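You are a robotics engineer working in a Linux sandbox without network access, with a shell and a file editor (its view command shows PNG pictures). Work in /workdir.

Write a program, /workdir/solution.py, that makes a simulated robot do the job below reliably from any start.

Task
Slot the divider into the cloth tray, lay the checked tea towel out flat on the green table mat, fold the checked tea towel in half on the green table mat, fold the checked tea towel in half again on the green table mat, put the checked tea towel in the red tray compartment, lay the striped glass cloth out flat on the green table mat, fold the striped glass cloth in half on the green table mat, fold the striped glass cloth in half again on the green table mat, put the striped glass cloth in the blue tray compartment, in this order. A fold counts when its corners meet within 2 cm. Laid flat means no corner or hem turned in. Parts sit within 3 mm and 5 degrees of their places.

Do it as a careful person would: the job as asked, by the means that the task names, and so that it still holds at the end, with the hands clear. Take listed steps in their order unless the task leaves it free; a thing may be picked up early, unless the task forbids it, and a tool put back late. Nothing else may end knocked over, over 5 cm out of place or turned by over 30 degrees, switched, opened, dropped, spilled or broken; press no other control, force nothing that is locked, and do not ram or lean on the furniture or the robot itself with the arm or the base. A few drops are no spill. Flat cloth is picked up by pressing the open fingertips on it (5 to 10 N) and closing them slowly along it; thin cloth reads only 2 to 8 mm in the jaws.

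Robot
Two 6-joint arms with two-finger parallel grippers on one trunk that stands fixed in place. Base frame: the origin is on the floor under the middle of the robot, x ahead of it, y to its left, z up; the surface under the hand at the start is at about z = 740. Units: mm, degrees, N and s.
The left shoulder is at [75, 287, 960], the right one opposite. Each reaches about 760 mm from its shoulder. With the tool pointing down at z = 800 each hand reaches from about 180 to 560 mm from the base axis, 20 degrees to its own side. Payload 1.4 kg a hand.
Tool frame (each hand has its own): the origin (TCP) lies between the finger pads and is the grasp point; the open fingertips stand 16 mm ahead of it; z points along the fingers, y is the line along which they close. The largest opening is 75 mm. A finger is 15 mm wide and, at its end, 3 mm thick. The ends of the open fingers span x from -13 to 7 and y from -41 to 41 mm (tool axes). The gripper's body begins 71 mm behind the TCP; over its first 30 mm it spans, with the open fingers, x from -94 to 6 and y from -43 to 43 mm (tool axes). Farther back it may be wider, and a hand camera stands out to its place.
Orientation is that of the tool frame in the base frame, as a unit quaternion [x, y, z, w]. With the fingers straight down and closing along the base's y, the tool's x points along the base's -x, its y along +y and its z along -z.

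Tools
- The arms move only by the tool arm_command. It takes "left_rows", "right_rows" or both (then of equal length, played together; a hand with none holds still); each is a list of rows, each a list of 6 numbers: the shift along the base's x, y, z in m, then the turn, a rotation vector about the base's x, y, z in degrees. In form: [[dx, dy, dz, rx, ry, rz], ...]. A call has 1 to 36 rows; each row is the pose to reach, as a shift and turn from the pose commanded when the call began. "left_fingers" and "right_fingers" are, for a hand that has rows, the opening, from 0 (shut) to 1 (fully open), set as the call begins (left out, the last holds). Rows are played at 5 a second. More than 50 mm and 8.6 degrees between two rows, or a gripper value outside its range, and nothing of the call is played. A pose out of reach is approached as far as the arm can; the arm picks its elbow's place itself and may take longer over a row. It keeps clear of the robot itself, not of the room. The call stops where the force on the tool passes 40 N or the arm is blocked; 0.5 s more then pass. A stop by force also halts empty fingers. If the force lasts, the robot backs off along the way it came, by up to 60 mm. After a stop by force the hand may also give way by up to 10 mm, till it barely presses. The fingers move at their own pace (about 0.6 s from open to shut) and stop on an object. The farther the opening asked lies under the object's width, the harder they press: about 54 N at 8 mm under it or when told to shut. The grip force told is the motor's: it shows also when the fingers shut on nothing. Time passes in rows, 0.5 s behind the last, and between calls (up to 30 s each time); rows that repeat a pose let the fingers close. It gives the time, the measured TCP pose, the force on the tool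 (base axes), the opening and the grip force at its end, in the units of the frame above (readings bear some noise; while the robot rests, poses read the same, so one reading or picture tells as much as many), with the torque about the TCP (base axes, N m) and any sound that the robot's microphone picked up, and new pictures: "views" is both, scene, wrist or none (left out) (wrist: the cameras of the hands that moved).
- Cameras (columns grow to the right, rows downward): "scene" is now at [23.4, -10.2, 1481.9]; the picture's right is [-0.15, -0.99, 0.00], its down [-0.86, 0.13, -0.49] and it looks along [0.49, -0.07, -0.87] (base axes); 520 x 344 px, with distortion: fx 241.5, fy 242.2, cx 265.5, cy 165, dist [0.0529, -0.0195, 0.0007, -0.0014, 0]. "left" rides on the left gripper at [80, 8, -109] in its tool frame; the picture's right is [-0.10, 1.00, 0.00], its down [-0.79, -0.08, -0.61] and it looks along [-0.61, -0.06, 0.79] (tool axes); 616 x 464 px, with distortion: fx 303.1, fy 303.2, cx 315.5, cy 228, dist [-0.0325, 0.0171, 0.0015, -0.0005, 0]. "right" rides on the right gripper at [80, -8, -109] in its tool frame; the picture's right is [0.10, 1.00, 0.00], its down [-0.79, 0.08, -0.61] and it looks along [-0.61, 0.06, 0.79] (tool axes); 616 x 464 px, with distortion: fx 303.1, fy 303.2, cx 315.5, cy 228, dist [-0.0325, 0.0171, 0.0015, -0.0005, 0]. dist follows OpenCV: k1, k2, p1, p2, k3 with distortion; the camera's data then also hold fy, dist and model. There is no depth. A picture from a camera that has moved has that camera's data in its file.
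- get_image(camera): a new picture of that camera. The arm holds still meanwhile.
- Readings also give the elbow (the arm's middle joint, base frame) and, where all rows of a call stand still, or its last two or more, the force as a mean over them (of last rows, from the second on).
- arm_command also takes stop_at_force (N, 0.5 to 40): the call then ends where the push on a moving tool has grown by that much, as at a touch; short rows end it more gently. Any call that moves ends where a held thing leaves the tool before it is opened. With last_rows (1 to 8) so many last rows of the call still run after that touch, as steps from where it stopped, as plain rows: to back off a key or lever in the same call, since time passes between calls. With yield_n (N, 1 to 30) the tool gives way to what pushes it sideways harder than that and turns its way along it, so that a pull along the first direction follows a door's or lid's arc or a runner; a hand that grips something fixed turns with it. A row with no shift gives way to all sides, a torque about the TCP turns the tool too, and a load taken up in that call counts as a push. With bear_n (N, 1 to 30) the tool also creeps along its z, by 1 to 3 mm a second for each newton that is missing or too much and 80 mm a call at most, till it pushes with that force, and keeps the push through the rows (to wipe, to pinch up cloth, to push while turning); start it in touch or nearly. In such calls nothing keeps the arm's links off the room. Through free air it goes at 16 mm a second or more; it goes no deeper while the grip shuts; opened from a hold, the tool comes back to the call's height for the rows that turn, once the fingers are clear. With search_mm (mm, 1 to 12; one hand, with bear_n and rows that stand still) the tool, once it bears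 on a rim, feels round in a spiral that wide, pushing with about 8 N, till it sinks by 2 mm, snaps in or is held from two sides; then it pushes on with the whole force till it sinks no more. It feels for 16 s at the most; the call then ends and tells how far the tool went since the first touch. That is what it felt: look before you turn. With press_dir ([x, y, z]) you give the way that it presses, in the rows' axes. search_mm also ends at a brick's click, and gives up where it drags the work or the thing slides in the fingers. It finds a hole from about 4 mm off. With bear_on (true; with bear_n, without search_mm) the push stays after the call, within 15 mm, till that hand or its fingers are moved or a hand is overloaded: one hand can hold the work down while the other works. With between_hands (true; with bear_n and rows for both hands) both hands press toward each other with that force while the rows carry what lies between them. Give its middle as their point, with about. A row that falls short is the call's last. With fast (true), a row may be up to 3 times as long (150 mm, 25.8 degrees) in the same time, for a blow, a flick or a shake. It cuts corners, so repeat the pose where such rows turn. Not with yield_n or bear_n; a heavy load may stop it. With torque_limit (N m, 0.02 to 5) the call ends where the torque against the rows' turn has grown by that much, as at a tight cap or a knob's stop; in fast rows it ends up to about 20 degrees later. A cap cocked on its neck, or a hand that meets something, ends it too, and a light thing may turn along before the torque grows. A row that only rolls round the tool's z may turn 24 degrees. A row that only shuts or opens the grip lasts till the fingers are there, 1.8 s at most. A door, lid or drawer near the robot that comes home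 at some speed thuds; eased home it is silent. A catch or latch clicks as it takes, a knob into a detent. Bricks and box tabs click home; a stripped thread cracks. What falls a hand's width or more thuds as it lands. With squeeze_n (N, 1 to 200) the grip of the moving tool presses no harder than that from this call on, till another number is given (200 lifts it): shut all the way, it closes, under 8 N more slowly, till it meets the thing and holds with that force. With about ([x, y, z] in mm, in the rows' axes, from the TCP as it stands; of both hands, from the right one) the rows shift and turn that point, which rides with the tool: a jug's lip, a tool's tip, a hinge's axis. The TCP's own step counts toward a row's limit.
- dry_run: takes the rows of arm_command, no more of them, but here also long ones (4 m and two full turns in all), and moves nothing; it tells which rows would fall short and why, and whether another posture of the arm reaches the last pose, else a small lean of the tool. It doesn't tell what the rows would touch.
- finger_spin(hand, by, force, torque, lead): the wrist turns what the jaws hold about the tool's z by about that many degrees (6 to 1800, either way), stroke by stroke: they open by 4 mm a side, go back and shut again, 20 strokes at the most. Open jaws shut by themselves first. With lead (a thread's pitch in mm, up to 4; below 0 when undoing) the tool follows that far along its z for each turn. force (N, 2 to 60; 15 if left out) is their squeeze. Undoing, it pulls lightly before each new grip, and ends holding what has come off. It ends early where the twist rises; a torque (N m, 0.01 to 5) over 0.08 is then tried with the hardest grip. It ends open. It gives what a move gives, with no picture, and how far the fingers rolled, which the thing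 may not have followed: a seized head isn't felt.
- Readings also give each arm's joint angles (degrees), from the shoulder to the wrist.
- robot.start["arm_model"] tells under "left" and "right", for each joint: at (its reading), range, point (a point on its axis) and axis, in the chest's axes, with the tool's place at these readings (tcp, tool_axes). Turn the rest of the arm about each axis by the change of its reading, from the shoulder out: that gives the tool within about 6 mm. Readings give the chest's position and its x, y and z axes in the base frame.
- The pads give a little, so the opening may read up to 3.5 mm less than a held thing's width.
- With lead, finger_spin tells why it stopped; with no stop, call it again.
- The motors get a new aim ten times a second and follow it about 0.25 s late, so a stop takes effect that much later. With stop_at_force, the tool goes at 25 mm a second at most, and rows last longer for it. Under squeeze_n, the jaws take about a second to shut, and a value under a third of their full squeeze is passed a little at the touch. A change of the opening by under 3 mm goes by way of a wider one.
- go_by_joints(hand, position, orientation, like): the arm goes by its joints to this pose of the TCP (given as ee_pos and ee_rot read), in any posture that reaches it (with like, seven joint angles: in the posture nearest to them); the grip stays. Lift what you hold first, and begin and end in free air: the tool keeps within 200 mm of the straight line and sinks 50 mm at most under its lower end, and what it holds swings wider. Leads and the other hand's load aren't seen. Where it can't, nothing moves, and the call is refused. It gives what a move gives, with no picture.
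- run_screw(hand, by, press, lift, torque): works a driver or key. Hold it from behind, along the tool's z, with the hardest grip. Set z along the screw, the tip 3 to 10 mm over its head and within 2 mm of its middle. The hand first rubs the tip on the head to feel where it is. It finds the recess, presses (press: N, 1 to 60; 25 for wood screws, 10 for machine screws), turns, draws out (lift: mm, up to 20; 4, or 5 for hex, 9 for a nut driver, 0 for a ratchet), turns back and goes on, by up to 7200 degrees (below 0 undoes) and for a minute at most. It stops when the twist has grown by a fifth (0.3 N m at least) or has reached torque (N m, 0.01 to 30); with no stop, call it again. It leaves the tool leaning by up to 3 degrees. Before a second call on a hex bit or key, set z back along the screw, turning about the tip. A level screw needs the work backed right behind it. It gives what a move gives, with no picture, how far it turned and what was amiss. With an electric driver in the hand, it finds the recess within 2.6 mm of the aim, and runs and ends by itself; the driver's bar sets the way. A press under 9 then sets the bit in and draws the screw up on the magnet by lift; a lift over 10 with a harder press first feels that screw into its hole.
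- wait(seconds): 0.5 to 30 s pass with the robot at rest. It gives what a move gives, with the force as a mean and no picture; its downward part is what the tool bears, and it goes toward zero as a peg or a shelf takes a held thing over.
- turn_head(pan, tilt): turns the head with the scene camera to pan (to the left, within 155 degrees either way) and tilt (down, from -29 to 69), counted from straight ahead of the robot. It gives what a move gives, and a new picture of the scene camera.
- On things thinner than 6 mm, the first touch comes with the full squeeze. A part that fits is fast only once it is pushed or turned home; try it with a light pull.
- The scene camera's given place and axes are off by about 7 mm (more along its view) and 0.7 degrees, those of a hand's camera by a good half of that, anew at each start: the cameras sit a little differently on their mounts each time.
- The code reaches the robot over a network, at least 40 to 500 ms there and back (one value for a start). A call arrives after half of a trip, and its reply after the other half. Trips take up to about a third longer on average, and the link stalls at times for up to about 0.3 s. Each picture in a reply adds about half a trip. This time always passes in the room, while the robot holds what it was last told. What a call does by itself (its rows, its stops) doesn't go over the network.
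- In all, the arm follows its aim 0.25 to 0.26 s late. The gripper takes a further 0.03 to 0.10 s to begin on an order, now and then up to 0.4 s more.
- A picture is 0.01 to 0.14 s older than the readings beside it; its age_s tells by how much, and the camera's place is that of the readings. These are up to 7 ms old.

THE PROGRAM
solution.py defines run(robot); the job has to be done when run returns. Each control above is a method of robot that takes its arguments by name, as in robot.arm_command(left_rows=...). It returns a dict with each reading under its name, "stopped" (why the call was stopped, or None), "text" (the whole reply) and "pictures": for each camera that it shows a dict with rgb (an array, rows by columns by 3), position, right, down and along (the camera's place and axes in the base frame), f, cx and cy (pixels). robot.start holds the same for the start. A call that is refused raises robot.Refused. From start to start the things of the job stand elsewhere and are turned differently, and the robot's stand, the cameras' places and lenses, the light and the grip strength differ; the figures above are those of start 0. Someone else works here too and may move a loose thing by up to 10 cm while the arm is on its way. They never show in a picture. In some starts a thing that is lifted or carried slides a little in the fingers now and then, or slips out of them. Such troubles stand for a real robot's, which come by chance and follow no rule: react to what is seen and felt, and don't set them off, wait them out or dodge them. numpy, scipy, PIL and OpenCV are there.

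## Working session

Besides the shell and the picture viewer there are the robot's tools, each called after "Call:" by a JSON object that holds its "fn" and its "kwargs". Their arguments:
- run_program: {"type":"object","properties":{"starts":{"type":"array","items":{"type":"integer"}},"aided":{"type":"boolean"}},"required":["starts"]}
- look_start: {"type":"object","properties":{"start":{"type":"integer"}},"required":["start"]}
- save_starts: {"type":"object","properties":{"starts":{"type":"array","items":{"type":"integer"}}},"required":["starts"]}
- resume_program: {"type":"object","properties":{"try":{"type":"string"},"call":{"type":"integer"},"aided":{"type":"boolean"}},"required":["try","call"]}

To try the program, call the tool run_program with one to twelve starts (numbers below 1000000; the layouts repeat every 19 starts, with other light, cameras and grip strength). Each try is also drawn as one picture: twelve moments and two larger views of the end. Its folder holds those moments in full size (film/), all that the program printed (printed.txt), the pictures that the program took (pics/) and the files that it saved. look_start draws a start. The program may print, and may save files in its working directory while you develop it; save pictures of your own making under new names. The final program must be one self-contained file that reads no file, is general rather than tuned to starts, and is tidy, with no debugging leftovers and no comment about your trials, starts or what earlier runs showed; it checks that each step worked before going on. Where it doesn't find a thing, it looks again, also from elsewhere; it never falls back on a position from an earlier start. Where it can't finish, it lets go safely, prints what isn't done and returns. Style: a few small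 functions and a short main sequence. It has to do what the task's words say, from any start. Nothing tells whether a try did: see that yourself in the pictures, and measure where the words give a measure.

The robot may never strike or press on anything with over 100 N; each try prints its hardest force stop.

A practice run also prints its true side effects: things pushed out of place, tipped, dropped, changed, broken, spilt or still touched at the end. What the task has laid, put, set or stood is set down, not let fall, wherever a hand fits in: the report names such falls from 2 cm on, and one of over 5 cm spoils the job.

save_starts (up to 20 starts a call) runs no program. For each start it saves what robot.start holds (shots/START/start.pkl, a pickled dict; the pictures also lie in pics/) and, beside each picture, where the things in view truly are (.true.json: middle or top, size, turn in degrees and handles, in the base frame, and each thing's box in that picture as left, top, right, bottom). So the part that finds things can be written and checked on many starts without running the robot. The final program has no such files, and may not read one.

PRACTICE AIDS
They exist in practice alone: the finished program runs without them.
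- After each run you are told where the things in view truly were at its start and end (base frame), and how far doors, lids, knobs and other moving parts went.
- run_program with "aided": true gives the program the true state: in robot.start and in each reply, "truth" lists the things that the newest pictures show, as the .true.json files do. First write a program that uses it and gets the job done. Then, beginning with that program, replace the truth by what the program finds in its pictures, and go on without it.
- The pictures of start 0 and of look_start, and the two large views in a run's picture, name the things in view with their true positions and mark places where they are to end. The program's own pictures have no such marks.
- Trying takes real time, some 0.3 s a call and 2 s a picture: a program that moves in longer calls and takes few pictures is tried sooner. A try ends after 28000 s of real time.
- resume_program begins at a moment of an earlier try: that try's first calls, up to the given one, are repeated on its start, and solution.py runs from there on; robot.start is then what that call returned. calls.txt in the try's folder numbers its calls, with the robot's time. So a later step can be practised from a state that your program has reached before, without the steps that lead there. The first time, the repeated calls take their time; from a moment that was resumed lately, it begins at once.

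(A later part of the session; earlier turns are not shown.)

```bash
cd /workdir && cat dev/p3_cloth.py dev/p4_fold.py
```

```text
# ---------------------------------------------------------------- seeing cloth

def closed(mask, radius):
    return ndi.distance_transform_edt(ndi.distance_transform_edt(~mask) <= radius) > radius


def cloth_mask(plan, mat, colour):
    """The cloth of that colour: on the mat all that is not green, beside it what its pattern spans."""
    beside_tray = (plan.places - mat[0]) @ unit(mat[1] - mat[0]) > 3
    own = blobs(dyed(plan.rgb, colour) & beside_tray, 60 / plan.step ** 2)
    other = blobs(dyed(plan.rgb, "blue" if colour == "red" else "red") & beside_tray, 60 / plan.step ** 2)
    mask = closed(own, 24 / plan.step) | plan.inside(mat, 4) & ~is_green(plan.rgb) & plan.seen
    if other.any():
        mask &= ndi.distance_transform_edt(~own) < ndi.distance_transform_edt(~other)
    labels, count = ndi.label(ndi.binary_opening(mask, iterations=2))
    votes = np.bincount(labels[own], minlength=count + 2)[1:]
    return ndi.binary_fill_holes(labels == 1 + votes.argmax()) if votes.max() * plan.step ** 2 > 1500 else None


def four_corners(border):
    """The widest quadrangle within a border, anticlockwise, with blurred corners sharpened."""
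    hull = cv2.convexHull(border.astype(np.float32))[:, 0].astype(float)
    cross = hull[:, None, 0] * hull[:, 1] - hull[:, None, 1] * hull[:, 0]
    areas = cross[:, :, None] + cross[None] + cross.T[:, None]
    i, j = np.unravel_index(np.ptp(areas, axis=2).argmax(), cross.shape)
    corners = hull[[i, areas[i, j].argmin(), j, areas[i, j].argmax()]]
    sharp = corners.copy()
    for k, corner in enumerate(corners):
        distances, lines = np.linalg.norm(border - corner, axis=1), []
        sides = [unit(corners[(k + turn_by) % 4] - corner) for turn_by in (-1, 1)]
        for side, other in (sides, sides[::-1]):
            run = border[(distances > 10) & (distances < 45) & ((border - corner) @ (side - other) > 0)]
            if len(run) > 5:
                normal = np.linalg.svd(run - run.mean(0))[2][1]
                lines.append(np.r_[normal, normal @ run.mean(0)])
        if len(lines) == 2:
            meeting = np.linalg.lstsq(np.array(lines)[:, :2], np.array(lines)[:, 2], rcond=None)[0]
            if np.linalg.norm(meeting - corner) < 8:
                sharp[k] = meeting
    return sharp


def matched(corners, goal):
    """The corners in the order of the goal's."""
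    return max((np.roll(corners, k, 0) for k in range(4)), key=lambda c: ((c - c.mean(0)) * (goal - goal.mean(0))).sum())


def yaw_of(corners):
    return heading(corners[0] + corners[1] - corners[2] - corners[3] - left_of(corners[1] + corners[2] - corners[0] - corners[3]))


def sides_of(corners):
    """Lengths of the far, left, near and right sides."""
    return np.linalg.norm(np.roll(corners, -1, 0) - corners, axis=1)


class Shape:
    """A cloth's outline on the table; its corners run anticlockwise from the far right one."""

    def __init__(self, plan, mask, mat):
        self.border, self.area = plan.border(mask), mask.sum() * plan.step ** 2
        self.middle, self.on_mat = plan.places[mask].mean(0), plan.inside(mat)[mask].mean()
        self.corners = matched(four_corners(self.border), mat)

    def depths(self, points):
        """How far the points lie inside the outline."""
        return np.array([cv2.pointPolygonTest(self.border.astype(np.float32), tuple(map(float, p)), True) for p in points])

    def fit(self, size):
        """The rectangle of that size that hugs the outline best, and by how much each side falls short of it."""
        def outside(pose):
            local = (self.border[::3] - pose[:2]) @ np.array([towards(pose[2]), towards(pose[2] + 90)]).T
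            return (np.abs(local) - np.divide(size, 2)).max(1)

        pose = least_squares(lambda x: np.where((d := outside(x)) > 0, d, -3 * np.log1p(np.abs(d) / 3)),
                             np.r_[self.corners.mean(0), yaw_of(self.corners)], diff_step=None, x_scale=[1, 1, 0.3]).x
        corners = rectangle(pose, pose[2], size)
        return corners, np.array([-self.depths(np.linspace(corners[k], corners[(k + 1) % 4], 25)) for k in range(4)])

    def span(self, a, b):
        """Where the line through two points leaves the cloth."""
        along = unit(b - a)
        reach = ((self.border - a) @ along)[np.abs((self.border - a) @ left_of(along)) < 10]
        return a + along * (reach.min() + 2), a + along * (reach.max() - 2)
# ---------------------------------------------------------------- handling cloth

def tip(xy, height, axes, push=0.0):
    """A pose given by its fingertips and their height over the mat."""
    return at(xy, MAT_Z + height) - axes @ TIP, axes, push


def stance(arm, xy, yaw=None, lean=0):
    """The most upright axes, from that lean on, with both fingertips level that reach a spot on the table."""
    for tried in range(lean, 48, 3):
        axes = facing(arm.bearing(xy) if yaw is None else yaw, tried)
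        if arm.reaches(*tip(xy, 0, axes)[:2]):
            return axes
    raise Mishap("a spot on the cloth is out of reach")


def rolled(arm, axes, angle):
    """The axes with the wrist swung to its own side, away from the other arm."""
    return turn([-arm.sign * angle, 0, 0]) @ axes


def touch(rig, spots, opening, push, roll=0):
    """Sets the open fingertips of {arm: (xy, axes)} on the cloth."""
    rig.move({arm: [tip(xy, 75, rolled(arm, axes, roll)), tip(xy, 25, axes)] for arm, (xy, axes) in spots.items()},
             fingers=dict.fromkeys(spots, opening), squeeze_n=200)
    rig.move({arm: [tip(xy, 8, axes)] for arm, (xy, axes) in spots.items()}, speed=50, hold=1)
    aims = {arm: xy + (arm.aim[0] - arm.pose[0])[:2] for arm, (xy, _) in spots.items()}
    rig.move({arm: [tip(aims[arm], 2, axes, push)] for arm, (_, axes) in spots.items()}, speed=50, hold=1)


def check_hold(arms):
    if any(arm.width < 1.0 for arm in arms):
        raise Mishap("the fingers hold no cloth")


def pinch(rig, spots, opening=50, roll=0):
    touch(rig, spots, opening, 7, roll)
    rig.grip(dict.fromkeys(spots, 0), squeeze=6, rows=6)
    rig.grip(dict.fromkeys(spots, 0), squeeze=50)
    check_hold(spots)


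def sweep_off(rig, ways):
    """Opens the fingers a little and draws them off the cloth, {arm: direction}, which lays the pinch flat."""
    rig.grip(dict.fromkeys(ways, 16))
    rig.move({arm: [(arm.aim[0] + at(35 * way, 1), arm.aim[1]), (arm.aim[0] + at(40 * way, 45), arm.aim[1])]
              for arm, way in ways.items()}, speed=60)


def inset(corners, k, depth):
    return corners[k] + depth * (unit(corners[(k + 1) % 4] - corners[k]) + unit(corners[k - 1] - corners[k]))


def fetch(rig, corners, goal, k=3, out=0):
    """Draws the cloth towards the goal by its leading corner, along its diagonal at the last."""
    start, end = inset(corners, k, 22), inset(goal, k, 20)
    bend = end + unit(goal.mean(0) - end) * np.linalg.norm(end - start) * 0.55
    if out:
        bend = np.array([start[0] + 15, -60])
    way = np.vstack([np.linspace(start, bend, 5)[1:], np.linspace(bend, end, 7)[1:]])
    arm = rig.left if np.linalg.norm(start - rig.right.points[0, :2]) > 590 else rig.right
    way = [xy for xy in way if np.linalg.norm(xy - arm.points[0, :2]) < 620]
    axes = stance(arm, start)
    pinch(rig, {arm: (start, axes)})
    rig.move({arm: [tip(start, 20, axes)] + [tip(xy, 25, axes) for xy in way] + [tip(way[-1], 4, axes)]}, speed=150, hold=1)
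    rig.grip({arm: 40})


def stroke(rig, ways, push=4):
    """Slides the cloth under the fingertips, {arm: (from, to)}."""
    axes = {arm: stance(arm, max(way, key=lambda xy: np.linalg.norm(xy - arm.points[0, :2])), arm.bearing(way[0]))
            for arm, way in ways.items()}
    touch(rig, {arm: (way[0], axes[arm]) for arm, way in ways.items()}, 16, push)
    rig.move({arm: [tip(way[1], 0, axes[arm], push)] for arm, way in ways.items()}, speed=70, hold=1)
    rig.move({arm: [tip(way[1], 40, axes[arm])] for arm, way in ways.items()}, speed=100)


def lay_by_crease(rig, spots, half, lay, rolls, opening):
    """Lifts the pinched crease till both halves hang, and lays them down trailing along `lay`."""
    middle = np.mean([xy for xy, _ in spots.values()], 0)

    def carry(*steps, **options):
        rig.move({arm: [tip(xy + ahead * half * lay + spread * unit(xy - middle), height, rolled(arm, axes, rolls[arm]))
                        for ahead, height, spread in steps] for arm, (xy, axes) in spots.items()}, **options)
        check_hold(spots)

    carry((0, 25, 0), (0, 50, 2), (0, half + 5, 2), (-0.45, half + 5, 2), speed=100, hold=3)
    carry((-0.32, 0.86 * half, 2), (0.35, 0.23 * half, 2), (0.6, 10, 2), (0.7, 5, 0), speed=80, hold=1)
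    sweep_off(rig, dict.fromkeys(spots, lay))


def fold_sideways(rig, near, far, half, opening):
    """Folds along a crease that runs away from the robot; the far hand grips first and leans out of the way."""
    left, right, along = rig.left, rig.right, unit(far - near)
    near, far = near + 24 * along, far - 24 * along
    spots = {right: (far, stance(right, far, heading(along), 30)), left: (near, stance(left, near, heading(along), 24))}
    pinch(rig, {right: spots[right]}, opening)
    rig.move({right: [tip(far, 5, spots[right][1]), tip(far, 8, rolled(right, spots[right][1], 30))]})
    pinch(rig, {left: spots[left]}, opening, roll=10)
    lay_by_crease(rig, spots, half, -left_of(along), {left: 15, right: 25}, opening)


def fold_crossways(rig, left_end, right_end, half, opening, depth=24):
    """Folds along a crease that runs across, with the hands facing each other."""
    along = unit(right_end - left_end)
    lean = 24 if np.linalg.norm(right_end - left_end) > 180 else 38
    spots = {arm: (xy, stance(arm, xy, heading(arm.sign * along), lean))
             for arm, xy in ((rig.left, left_end + depth * along), (rig.right, right_end - depth * along))}
    pinch(rig, spots, opening)
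    lay_by_crease(rig, spots, half, -left_of(along), dict.fromkeys(spots, 0), opening)


def hang(rig, corners, goal, pair, yaw):
    """Lifts the cloth clear by two corners, stretches it and lays it down trailing."""
    ends = dict(zip(rig.arms, pair))
    lay = unit(goal[list(pair)].mean(0) - goal.mean(0))
    depth = 2 * np.linalg.norm(goal[list(pair)].mean(0) - goal.mean(0)) - 16
    spots = {arm: (inset(corners, k, 20), stance(arm, inset(corners, k, 20), -arm.sign * yaw, 12)) for arm, k in ends.items()}

    def carry(*steps, **options):
        rig.move({arm: [tip(inset(goal, k, 20) - back * lay, height, spots[arm][1]) for back, height in steps]
                  for arm, k in ends.items()}, **options)
        check_hold(ends)

    pinch(rig, spots)
    rig.move({arm: [raised(arm.aim, 60)] for arm in ends}, speed=100)
    carry((0.5 * depth, depth + 30), (1.05 * depth, depth + 30), speed=150, hold=3)
    carry((0.9 * depth, 0.9 * depth), (0.25 * depth, 0.25 * depth), (0, 28), (0, 4), speed=100, hold=1)
    sweep_off(rig, {arm: unit(goal[k] - goal.mean(0)) for arm, k in ends.items()})
```

```bash
cd /workdir && cat dev/exp.py dev/dbg.py dev/build.py dev/e9.py dev/e10.py dev/rows.py dev/last.sh
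```

```text
SIZES={'red':(300,400),'blue':(280,280)}
def see(rig,colour,name='top',goal=None):
    v=rig.look(); p=Plan(v); m=cloth_mask(p,rig.mat,colour); b=p.border(m); q=four_corners(b)
    q=matched(q,rig.mat); rig.border=b
    DBG.say('see',name,q.round().tolist(),np.linalg.norm(q-np.roll(q,-1,0),axis=1),m.sum()*4,'\n      ',name,DBG.gaps(colour)); DBG.top(v,name,res=1.6,box=(260,720,-290,300))
    return q
def cu_pose(arm,xy,yaw,d=200):
    for lean in range(-10,60,4):
        ax=facing(yaw,lean); cam=ax@arm.mount[1]
        place=at(xy,MAT_Z)-cam@unit([0,-0.2,1])*d-ax@arm.mount[0]
        if arm.reaches(place,ax): break
    return place,ax
def close_ups(rig,jobs,name='cu',r=55,d=200,res=.5):
    rig.play({a:[raised(a.aim,40),cu_pose(a,xy,a.bearing(xy),d)] for a,xy in jobs.items()},hold=2,fingers={a:75 for a in jobs})
    for a,xy in jobs.items(): DBG.top(rig.look(a),name+a.side[0],res=res,z=743,box=(int(xy[0])-r,int(xy[0])+r,int(xy[1])-r,int(xy[1])+r))
def place_for(rig,size,q=None):
    c=rig.mat_centre+(size[0]/2-280+28)*towards(rig.mat_yaw)+[0,-5]; yaw=rig.mat_yaw
    if q is not None:
        room=(440-size[1])/6
        c=c+np.clip(q.mean(0)-c,[-8,-room],[14,room]); d=q[0]+q[1]-q[2]-q[3]-left_of(q[1]+q[2]-q[0]-q[3])
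        yaw+=np.clip(wrap(heading(d)-yaw),-min(4,room/3),min(4,room/3))
    return rectangle(c,yaw,size)
def smooth(rig,colour,n=4):
    L,R=rig.arms
    for i in range(n+1):
        q=see(rig,colour,'sm'); T=place_for(rig,SIZES[colour],q); d=T-q
        if np.linalg.norm(d,axis=1).max()<8 or i==n: break
        out=(d*(T-T.mean(0))).sum(1)/250
        kl,kr=max(((2,3),(1,0),(1,3),(2,0)),key=lambda p:np.linalg.norm(d[list(p)],axis=1).sum()+out[list(p)].sum())
        way=lambda k:(inset(q,k,25),inset(T,k,23)+unit(d[k])*min(5,np.linalg.norm(d[k])/2))
        stroke(rig,{L:way(kl),R:way(kr)}); rig.park()
    return q
def ends_of(rig,a,b):
    u=unit(b-a); d=rig.border-a; t=(d@u)[np.abs(d@left_of(u))<10]
    return a+u*(t.min()+2),a+u*(t.max()-2)
def fold1(rig,q,o=44):
    fold_sideways(rig,*ends_of(rig,(q[2]+q[3])/2,(q[0]+q[1])/2),np.linalg.norm(q[1]+q[2]-q[0]-q[3])/4,o)
def fold2(rig,q,o=44,depth=24):
    fold_crossways(rig,*ends_of(rig,(q[1]+q[2])/2,(q[0]+q[3])/2),np.linalg.norm(q[0]+q[1]-q[2]-q[3])/4,o,depth)
def fold2one(rig,q,o=44):
    R=rig.right; xy=q.mean(0); lay=unit(q[2]+q[3]-q[0]-q[1]); spots={R:(xy,stance(R,xy,heading(lay)-90))}
    pinch(rig,spots,o); lay_by_crease(rig,spots,np.linalg.norm(q[0]+q[1]-q[2]-q[3])/4,lay,{R:0},o)
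def begin(robot):
    rig=Rig(DBG.wrap(robot)); DBG.watch=''
    rig.park(wide=True); find_mat(rig)
    for a in rig.arms: calibrate(rig,a); rig.park(wide=True)
    DBG.mark(rig,'cal'); return rig
def put(rig,q,tray,colour,mode):
    R=rig.right; c=(tray[0]+tray[1][:,0]*FLOOR_AT[colour])[:2]; yaw=heading(tray[1][:,0])
    size=np.linalg.norm(q[0]+q[1]-q[2]-q[3])/2,np.linalg.norm(q[1]+q[2]-q[0]-q[3])/2
    G=rectangle(c,yaw,size); u=unit(q[0]+q[1]-q[2]-q[3]); y0=heading(u)
    w={'right':[.5,0,0,.5],'left':[0,.5,.5,0],'near':[0,0,.5,.5],'corner':[0,0,0,1],'open':[0,1,0,0]}[mode]
    def spot(p): e=np.dot(w,p); return e+unit(p.mean(0)-e)*(34 if max(w)==1 else 28)
    a,b=spot(q),spot(G); lay=unit(b-c); L=np.linalg.norm(b-c)*2+28
    hy={'right':0,'left':0,'near':90,'corner':-40,'open':-40}[mode]
    ax=stance(R,a,y0+hy); bx=turn([0,0,yaw-y0])@ax
    pinch(rig,{R:(a,ax)},50)
    if mode=='right':
        rig.move({R:[tip(a,20,ax),tip(a+50*lay,75,ax),tip(b-100*lay,70,bx),tip(b,55,bx),tip(b,25,bx)]},speed=90,hold=1)
    else:
        rig.move({R:[tip(a,20,ax),tip(q.mean(0),L+70,ax),tip(b-lay*(L-20),L+70,bx)]},speed=120,hold=3); DBG.shot(rig)
        rig.move({R:[tip(b-lay*(L-20),L+5,bx),tip(b-lay*L*.3,L*.35,bx),tip(b,30,bx),tip(b,18,bx)]},speed=80,hold=1)
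    rig.grip({R:30}); rig.move({R:[raised(R.aim,70)]},speed=80)
    close_ups(rig,{R:c},'put',r=135,d=270,res=1.); DBG.say('put',DBG.gaps(colour))
def guarded(f):
    def g(robot):
        try: f(robot)
        except Exception:
            import traceback; DBG.say('CRASH',traceback.format_exc()[-900:])
    return g
def crop(rig,name,box=(170,50,380,230)):
    v=rig.look(); DBG.img(name,cv2.resize(v.rgb[box[1]:box[3],box[0]:box[2]],None,fx=1.6,fy=1.6,interpolation=cv2.INTER_CUBIC))
def over(rig,xy,name,arm=None,r=140):
    arm=arm or rig.right
    for lean in range(-30,60,4):
        ax=facing(arm.bearing(xy),lean); cam=ax@arm.mount[1]
        place=at(xy,MAT_Z)-cam@unit([0,-0.3,1])*330-ax@arm.mount[0]
        if arm.reaches(place,ax): break
    rig.play({arm:[raised(arm.aim,40),(place,ax)]},hold=2,fingers={arm:75})
    DBG.top(rig.look(arm),name,res=1.,z=745,box=(int(xy[0])-r,int(xy[0])+r,int(xy[1])-r,int(xy[1])+r))
import pickle, sys, os, time, cv2, numpy as np
np.set_printoptions(precision=1,suppress=True,linewidth=200)
class Proxy:
    def __init__(s,robot,d): s._r=robot; s._d=d; s.start=robot.start; s.Refused=robot.Refused
    def __getattr__(s,n):
        f=getattr(s._r,n)
        def g(**k):
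            s._d.n+=1
            r=f(**k)
            if 't' in r: s._d.t=r['t']
            if r.get('truth'): s._d.truth.update({t['name']:t for t in r['truth']})
            return r
        return g
class Dbg:
    def __init__(s): s.n=0; s.t=0; s.truth={}; s.f=None; s.t0=time.time(); s.k=0
    def wrap(s,robot):
        s.f=open('log.txt','w'); s.truth.update({t['name']:t for t in robot.start.get('truth',[])}); return Proxy(robot,s)
    def say(s,*a):
        print(f'[{s.n} {s.t:.0f}s]',*[np.round(x,2) if isinstance(x,float) else x for x in a],file=s.f or sys.stdout,flush=True)
    def keep(s,name,o):
        if s.f: pickle.dump(o,open(f'k_{name}.pkl','wb'))
    def img(s,name,rgb):
        if s.f: cv2.imwrite(f'x_{s.n:03d}_{name}.png',np.ascontiguousarray(rgb[...,::-1]))
        else: s.last=rgb
    def moved(s,rig,arms,reply):
        k=2
        while sys._getframe(k).f_code.co_name in('move','carry','go','<lambda>'): k+=1
        who=sys._getframe(k).f_code.co_name
        if who in('grip','park','jump'): who=sys._getframe(k+1).f_code.co_name+'.'+who
        s.say('  .',who,*[f"|{a.side[0]} {a.pose[0]} e{a.pose[0]-a.aim[0]} Fz{a.force[2]:.0f} w{a.width} t{np.degrees(a.pose[1][2,1]):.1f}" for a in arms],reply['stopped'] or '')
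        extra=[l for l in reply['text'].split('\n') if not l.startswith(('left_','right_','chest','head','t:','stops so')) and 'joints allow' not in l]
        if extra: s.say('    !',extra)
    def view(s,rig,name,view):
        if not s.f: return
        pickle.dump(dict(view.__dict__,truth=dict(s.truth),mat=rig.mat),open(f'v_{s.n:03d}_{name}.pkl','wb')); s.img(name,view.rgb)
        c=[f"{n[:7]} {np.array(t['corners']).astype(int).tolist()} top {t['top_z']}" for n,t in s.truth.items() if 'corners' in t and n[:7] in getattr(s,'watch','checked striped')]
        if c: s.say('  pic',name,*c)
    def gaps(s,dye):
        t=s.truth.get({'red':'checked tea towel','blue':'striped glass cloth'}[dye])
        if not t: return ''
        c=np.array(t['corners'])[:,:2]; d=np.linalg.norm(c[:,None]-c,axis=2)
        pr=min((((0,1),(2,3)),((0,3),(1,2))),key=lambda p:d[p[0]]+d[p[1]])
        return f"TRUE pairs {[(c[a]-c[b]).astype(int).tolist() for a,b in pr]} all {d.max():.0f} top {t['top_z']} c {c.astype(int).tolist()}"
    def box(s,view,rays,corners):
        im=np.ascontiguousarray(view.rgb.copy())
        for i in range(8):
            for j in (1,2,4):
                if not i&j: cv2.polylines(im,[np.round(view.pixels(np.linspace(corners[i],corners[i+j],12))*16).astype(np.int32)],False,(0,255,255),1,cv2.LINE_8,4)
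        for u,v in view.pixels(view.place+100*rays@view.axes.T).round().astype(int): im[v%im.shape[0],u%im.shape[1]]=(255,0,255)
        s.img('box',im)
    def mark(s,rig,name,**more):
        rig.take(rig.robot.wait(seconds=.5))
        st=dict(arms=[dict(a.__dict__) for a in rig.arms],rig={k:v for k,v in rig.__dict__.items() if k not in('robot','arms','left','right')},n=s.n,more=more,t=s.t)
        pickle.dump(st,open(f'm_{name}.pkl','wb')); s.say('MARK',name,'call',s.n,f'real {time.time()-s.t0:.0f}')
    def resume(s,robot,G,run,name):
        st=pickle.load(open(f'/workdir/runs/{run}/m_{name}.pkl','rb'))
        rig=G['Rig'].__new__(G['Rig']); rig.robot=s.wrap(robot); rig.__dict__.update(st['rig']); s.n=st['n']; s.t=st['t']
        s.say('resume',robot.start.get('t'),st['t'],robot.start.get('left_ee_pos'),st['arms'][0]['reading'][0],robot.start.get('right_ee_pos'),st['arms'][1]['reading'][0])
        rig.arms=tuple(G['Arm'].__new__(G['Arm']) for _ in range(2))
        for a,d in zip(rig.arms,st['arms']): a.push=0.; a.adrift=False; a.__dict__.update(d)
        rig.left,rig.right=rig.arms; s.more=st['more']
        return rig
DBG=Dbg()
def topview(view,z=741,res=1.5,box=(250,880,-300,450)):
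    X,Y=np.meshgrid(np.arange(box[1],box[0],-res),np.arange(box[3],box[2],-res),indexing='ij')
    uv=view.pixels(np.c_[X.ravel(),Y.ravel(),np.full(X.size,z)]).reshape(*X.shape,2).astype(np.float32)
    im=cv2.remap(view.rgb,uv[...,0],uv[...,1],cv2.INTER_CUBIC)
    for x in range(300,box[1],100):
        for y in range(-600,box[3],100):
            u,v=int((box[3]-y)/res),int((box[1]-x)/res); cv2.drawMarker(im,(u,v),(0,0,0),0,5)
    return im
Dbg.top=lambda s,view,name='top',**k: s.img(name,topview(view,**k))
Dbg.shot=lambda s,rig,arm=None: rig.look(arm)
def variant(n,tag):
    for k in range(1000):
        try: os.close(os.open(f'/workdir/dev/lock/{tag}_{k}',os.O_CREAT|os.O_EXCL)); return k%n
        except FileExistsError: pass
Dbg.variant=lambda s,n,tag: variant(n,tag)
import sys,glob,re
parts=sorted(glob.glob('/workdir/dev/p[0-9]_*.py'))
if sys.argv[1]=='final':
    s='\n\n'.join(open(p).read() for p in parts)
    s=''.join(l for l in s.splitlines(True) if '#DBG' not in l)
    open('/workdir/solution.py','w').write(s)
else:
    s='\n\n'.join(open(p).read() for p in parts)
    s="import sys; sys.path.insert(0,'/workdir/dev')\nfrom dbg import DBG\n"+s
    open('/workdir/dev/full.py','w').write(s)
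    if sys.argv[1]!='lib':
        if sys.argv[1]!='dev': s+='\n\n'+open(sys.argv[1]).read()
        open('/workdir/solution.py','w').write(s)
exec(open('/workdir/dev/exp.py').read())
def run(robot):
    V=DBG.variant(10,'d'); rig=begin(robot); L,R=rig.arms; DBG.say('VARIANT',V)
    colour=['red','blue'][V%2]; T=place_for(rig,SIZES[colour]); tray=spot_tray(rig.look(),0)
    fetch(rig,see(rig,colour,'a'),T+([20,25] if colour=='red' else [0,0]),3,V%4==0); rig.park()
    hang(rig,see(rig,colour,'fetch'),T,(2,3),[0,45][V//2%2]); rig.park()
    q=smooth(rig,colour); DBG.mark(rig,'flat',tray=tray)
    o=[38,46][V//2%2]
    fold1(rig,q,o); rig.park(); q=see(rig,colour,'half'); DBG.mark(rig,'half',tray=tray)
    if V in(3,7): fold2one(rig,q,o)
    else: fold2(rig,q,o,24 if colour=='red' else 18)
    rig.park(); q=see(rig,colour,'quarter'); DBG.mark(rig,'quarter',tray=tray)
    close_ups(rig,{R:q.mean(0)},'cuq',r=135,d=270,res=1.)
    put(rig,q,tray,colour,['right','left','near','corner','open'][V//2])
exec(open('/workdir/dev/exp.py').read())
def f2(rig,q,o,dl,dr,path,spread=2,push=7):
    L,R=rig.arms; a,b=ends_of(rig,(q[1]+q[2])/2,(q[0]+q[3])/2); u=unit(b-a); lay=-left_of(u); half=150
    spots={h:(xy,stance(h,xy,heading(h.sign*u),24)) for h,xy in((L,a+dl*u),(R,b-dr*u))}
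    touch(rig,spots,o,push); rig.grip({L:0,R:0},squeeze=6,rows=8); rig.grip({L:0,R:0},squeeze=50)
    def carry(*steps,**k): rig.move({h:[tip(xy+ah*half*lay-h.sign*sp*u,z,ax) for ah,z,sp in steps] for h,(xy,ax) in spots.items()},**k)
    carry((0,25,0),(0,50,spread),(0,half+5,spread),(path[0][0],half+5,spread),speed=100,hold=3); crop(rig,'hang')
    carry(*[(ah,z*half,spread) for ah,z in path[1:]],(path[-1][0]+.1,5,0),speed=80,hold=1)
    sweep_off(rig,dict.fromkeys(spots,lay))
@guarded
def run(robot):
    V=DBG.variant(99,'e')
    rig=DBG.resume(robot,globals(),'029_start9','half'); DBG.watch=''; L,R=rig.arms; DBG.say('VARIANT',V)
    q=see(rig,'red')
    P0=[(-.45,1),(-.32,.86),(.35,.23),(.6,.07)]; P1=[(-.9,1),(-.85,.88),(-.3,.8),(.35,.23),(.6,.07)]
    [lambda:f2(rig,q,72,24,24,P0),lambda:f2(rig,q,72,24,12,P1),lambda:f2(rig,q,72,24,45,P1),lambda:f2(rig,q,72,24,24,P1,6,12)][V]()
    rig.park([L]); over(rig,q.mean(0),'quarter')
import sys,glob,re,os
from PIL import Image, ImageDraw
# rows.py run pattern scale [starts] : one row per start
run,pat,sc=sys.argv[1],sys.argv[2],float(sys.argv[3]); only=sys.argv[4].split(',') if len(sys.argv)>4 else None
rows=[]
lo,hi=(run.split('-')*2)[:2]
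for d in sorted([d for d in glob.glob('/workdir/runs/*_start*') if lo<=os.path.basename(d)[:3]<=hi],key=lambda d:(os.path.basename(d)[:3],int(d.split('start')[1]))):
    if only and d.split('start')[1] not in only: continue
    v=re.search(r'VARIANT (\S+)',open(d+'/log.txt').read())
    fs=[f for f in sorted(glob.glob(d+'/x_*.png')) if re.search(pat,os.path.basename(f))]
    ims=[]
    for f in fs:
        i=Image.open(f).convert('RGB'); i=i.resize((int(i.width*sc),int(i.height*sc)),Image.LANCZOS); dr=ImageDraw.Draw(i)
        n=d.split('start')[1]+(' v'+v.group(1) if v else '')+' '+os.path.basename(f)[2:-4]; dr.rectangle([0,0,6*len(n),11],fill='black'); dr.text((1,0),n,fill='yellow'); ims.append(i)
    if ims: rows.append(ims)
per=int(os.environ.get('PER',1)); rows=[sum(rows[k:k+per],[]) for k in range(0,len(rows),per)]
W=max(sum(i.width for i in r) for r in rows); H=sum(max(i.height for i in r) for r in rows)
M=Image.new('RGB',(W,H)); y=0
for r in rows:
    x=0
    for i in r: M.paste(i,(x,y)); x+=i.width
    y+=max(i.height for i in r)
M.save('/workdir/v.png'); print(M.size)
rm -f /workdir/v.png
R=${R:-$(ls -dt /workdir/runs/*/ | head -1)}; echo $R; date
cut -c1-${W:-170} $R/log.txt | tail -${N:-60}
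python3 /workdir/dev/mont.py /workdir/v.png ${1:-4} ${2:-0.75} $(ls $R/x_*.png | grep -v -E "${X:-scene}")
```

View /workdir/start0/pics/000_scene.png

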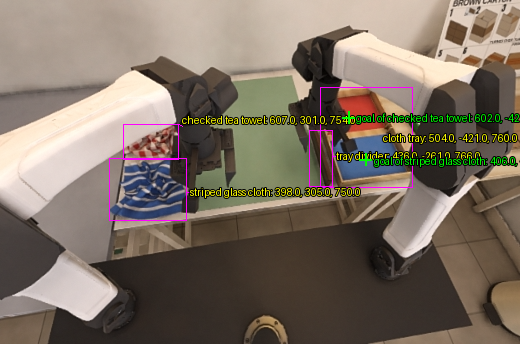

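```bash
cd /workdir && ls runs | tail -30 && ls runs/029_start9 | head -80 && cat shots/0/pics/*scene*.true.json | head -80; nproc; free -g
```

```text
020_start1
020_start12
020_start2
020_start23
020_start3
020_start4
020_start8
021_start1
022_start1
023_start1
024_start1
025_start1
026_start1
027_start1
028_start1
028_start2
029_start0
029_start1
029_start10
029_start2
029_start3
029_start4
029_start5
029_start6
029_start7
029_start9
030_start9
031_start9
032_start9
033_start9
calls.txt
film
film.png
log.txt
m_cal.pkl
m_flat.pkl
m_half.pkl
m_quarter.pkl
pics
printed.txt
solution.py
v_054_scene.pkl
v_055_scene.pkl
v_064_scene.pkl
v_076_scene.pkl
v_083_scene.pkl
v_101_scene.pkl
v_113_scene.pkl
v_116_right.pkl
v_124_scene.pkl
v_129_right.pkl
x_054_scene.png
x_055_a.png
x_055_scene.png
x_064_fetch.png
x_064_scene.png
x_076_scene.png
x_076_sm.png
x_083_scene.png
x_083_sm.png
x_101_half.png
x_101_scene.png
x_113_quarter.png
x_113_scene.png
x_116_cuqr.png
x_116_right.png
x_124_scene.png
x_129_putr.png
x_129_right.png
{"time_s": 0.0, "things": [{"name": "cloth tray", "centre": [504.0, -421.0, 760.0], "size": [250.0, 390.0, 40.0], "yaw": -90.0, "tilt": 0, "foot_top_z": [740.0, 780.0], "box": [320, 87, 412, 187]}, {"name": "tray divider", "centre": [436.0, -261.0, 766.0], "size": [236.0, 14.0, 52.0], "yaw": 0.0, "tilt": 0, "foot_top_z": [740.0, 792.0], "box": [309, 130, 332, 186]}, {"name": "checked tea towel", "centre": [607.0, 301.0, 754.0], "corners": [[545.0, 413.0, 738.0], [505.0, 185.0, 748.0], [717.0, 207.0, 741.0], [669.0, 407.0, 747.0]], "top_z": 785.0, "box": [123, 124, 178, 159]}, {"name": "green table mat", "top": [575.0, -30.0, 741.0], "size": [440.0, 560.0], "yaw": -90.0}, {"name": "red tray compartment", "top": [602.0, -421.0, 746.0], "size": [234.0, 176.0], "yaw":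 -90.0}, {"name": "striped glass cloth", "centre": [398.0, 305.0, 750.0], "corners": [[340.0, 432.0, 741.0], [304.0, 191.0, 741.0], [492.0, 191.0, 743.0], [501.0, 406.0, 745.0]], "top_z": 782.0, "box": [109, 158, 186, 220]}, {"name": "blue tray compartment", "top": [406.0, -421.0, 746.0], "size": [234.0, 176.0], "yaw": -90.0}]}2
               total        used        free      shared  buff/cache   available
Mem:               3           0           3           0           0           3
Swap:              0           0           0
```

```bash
cd /workdir && PER=2 python3 dev/rows.py 029 'half|cuq|put' 0.8
```

```text
(1454, 690)
```

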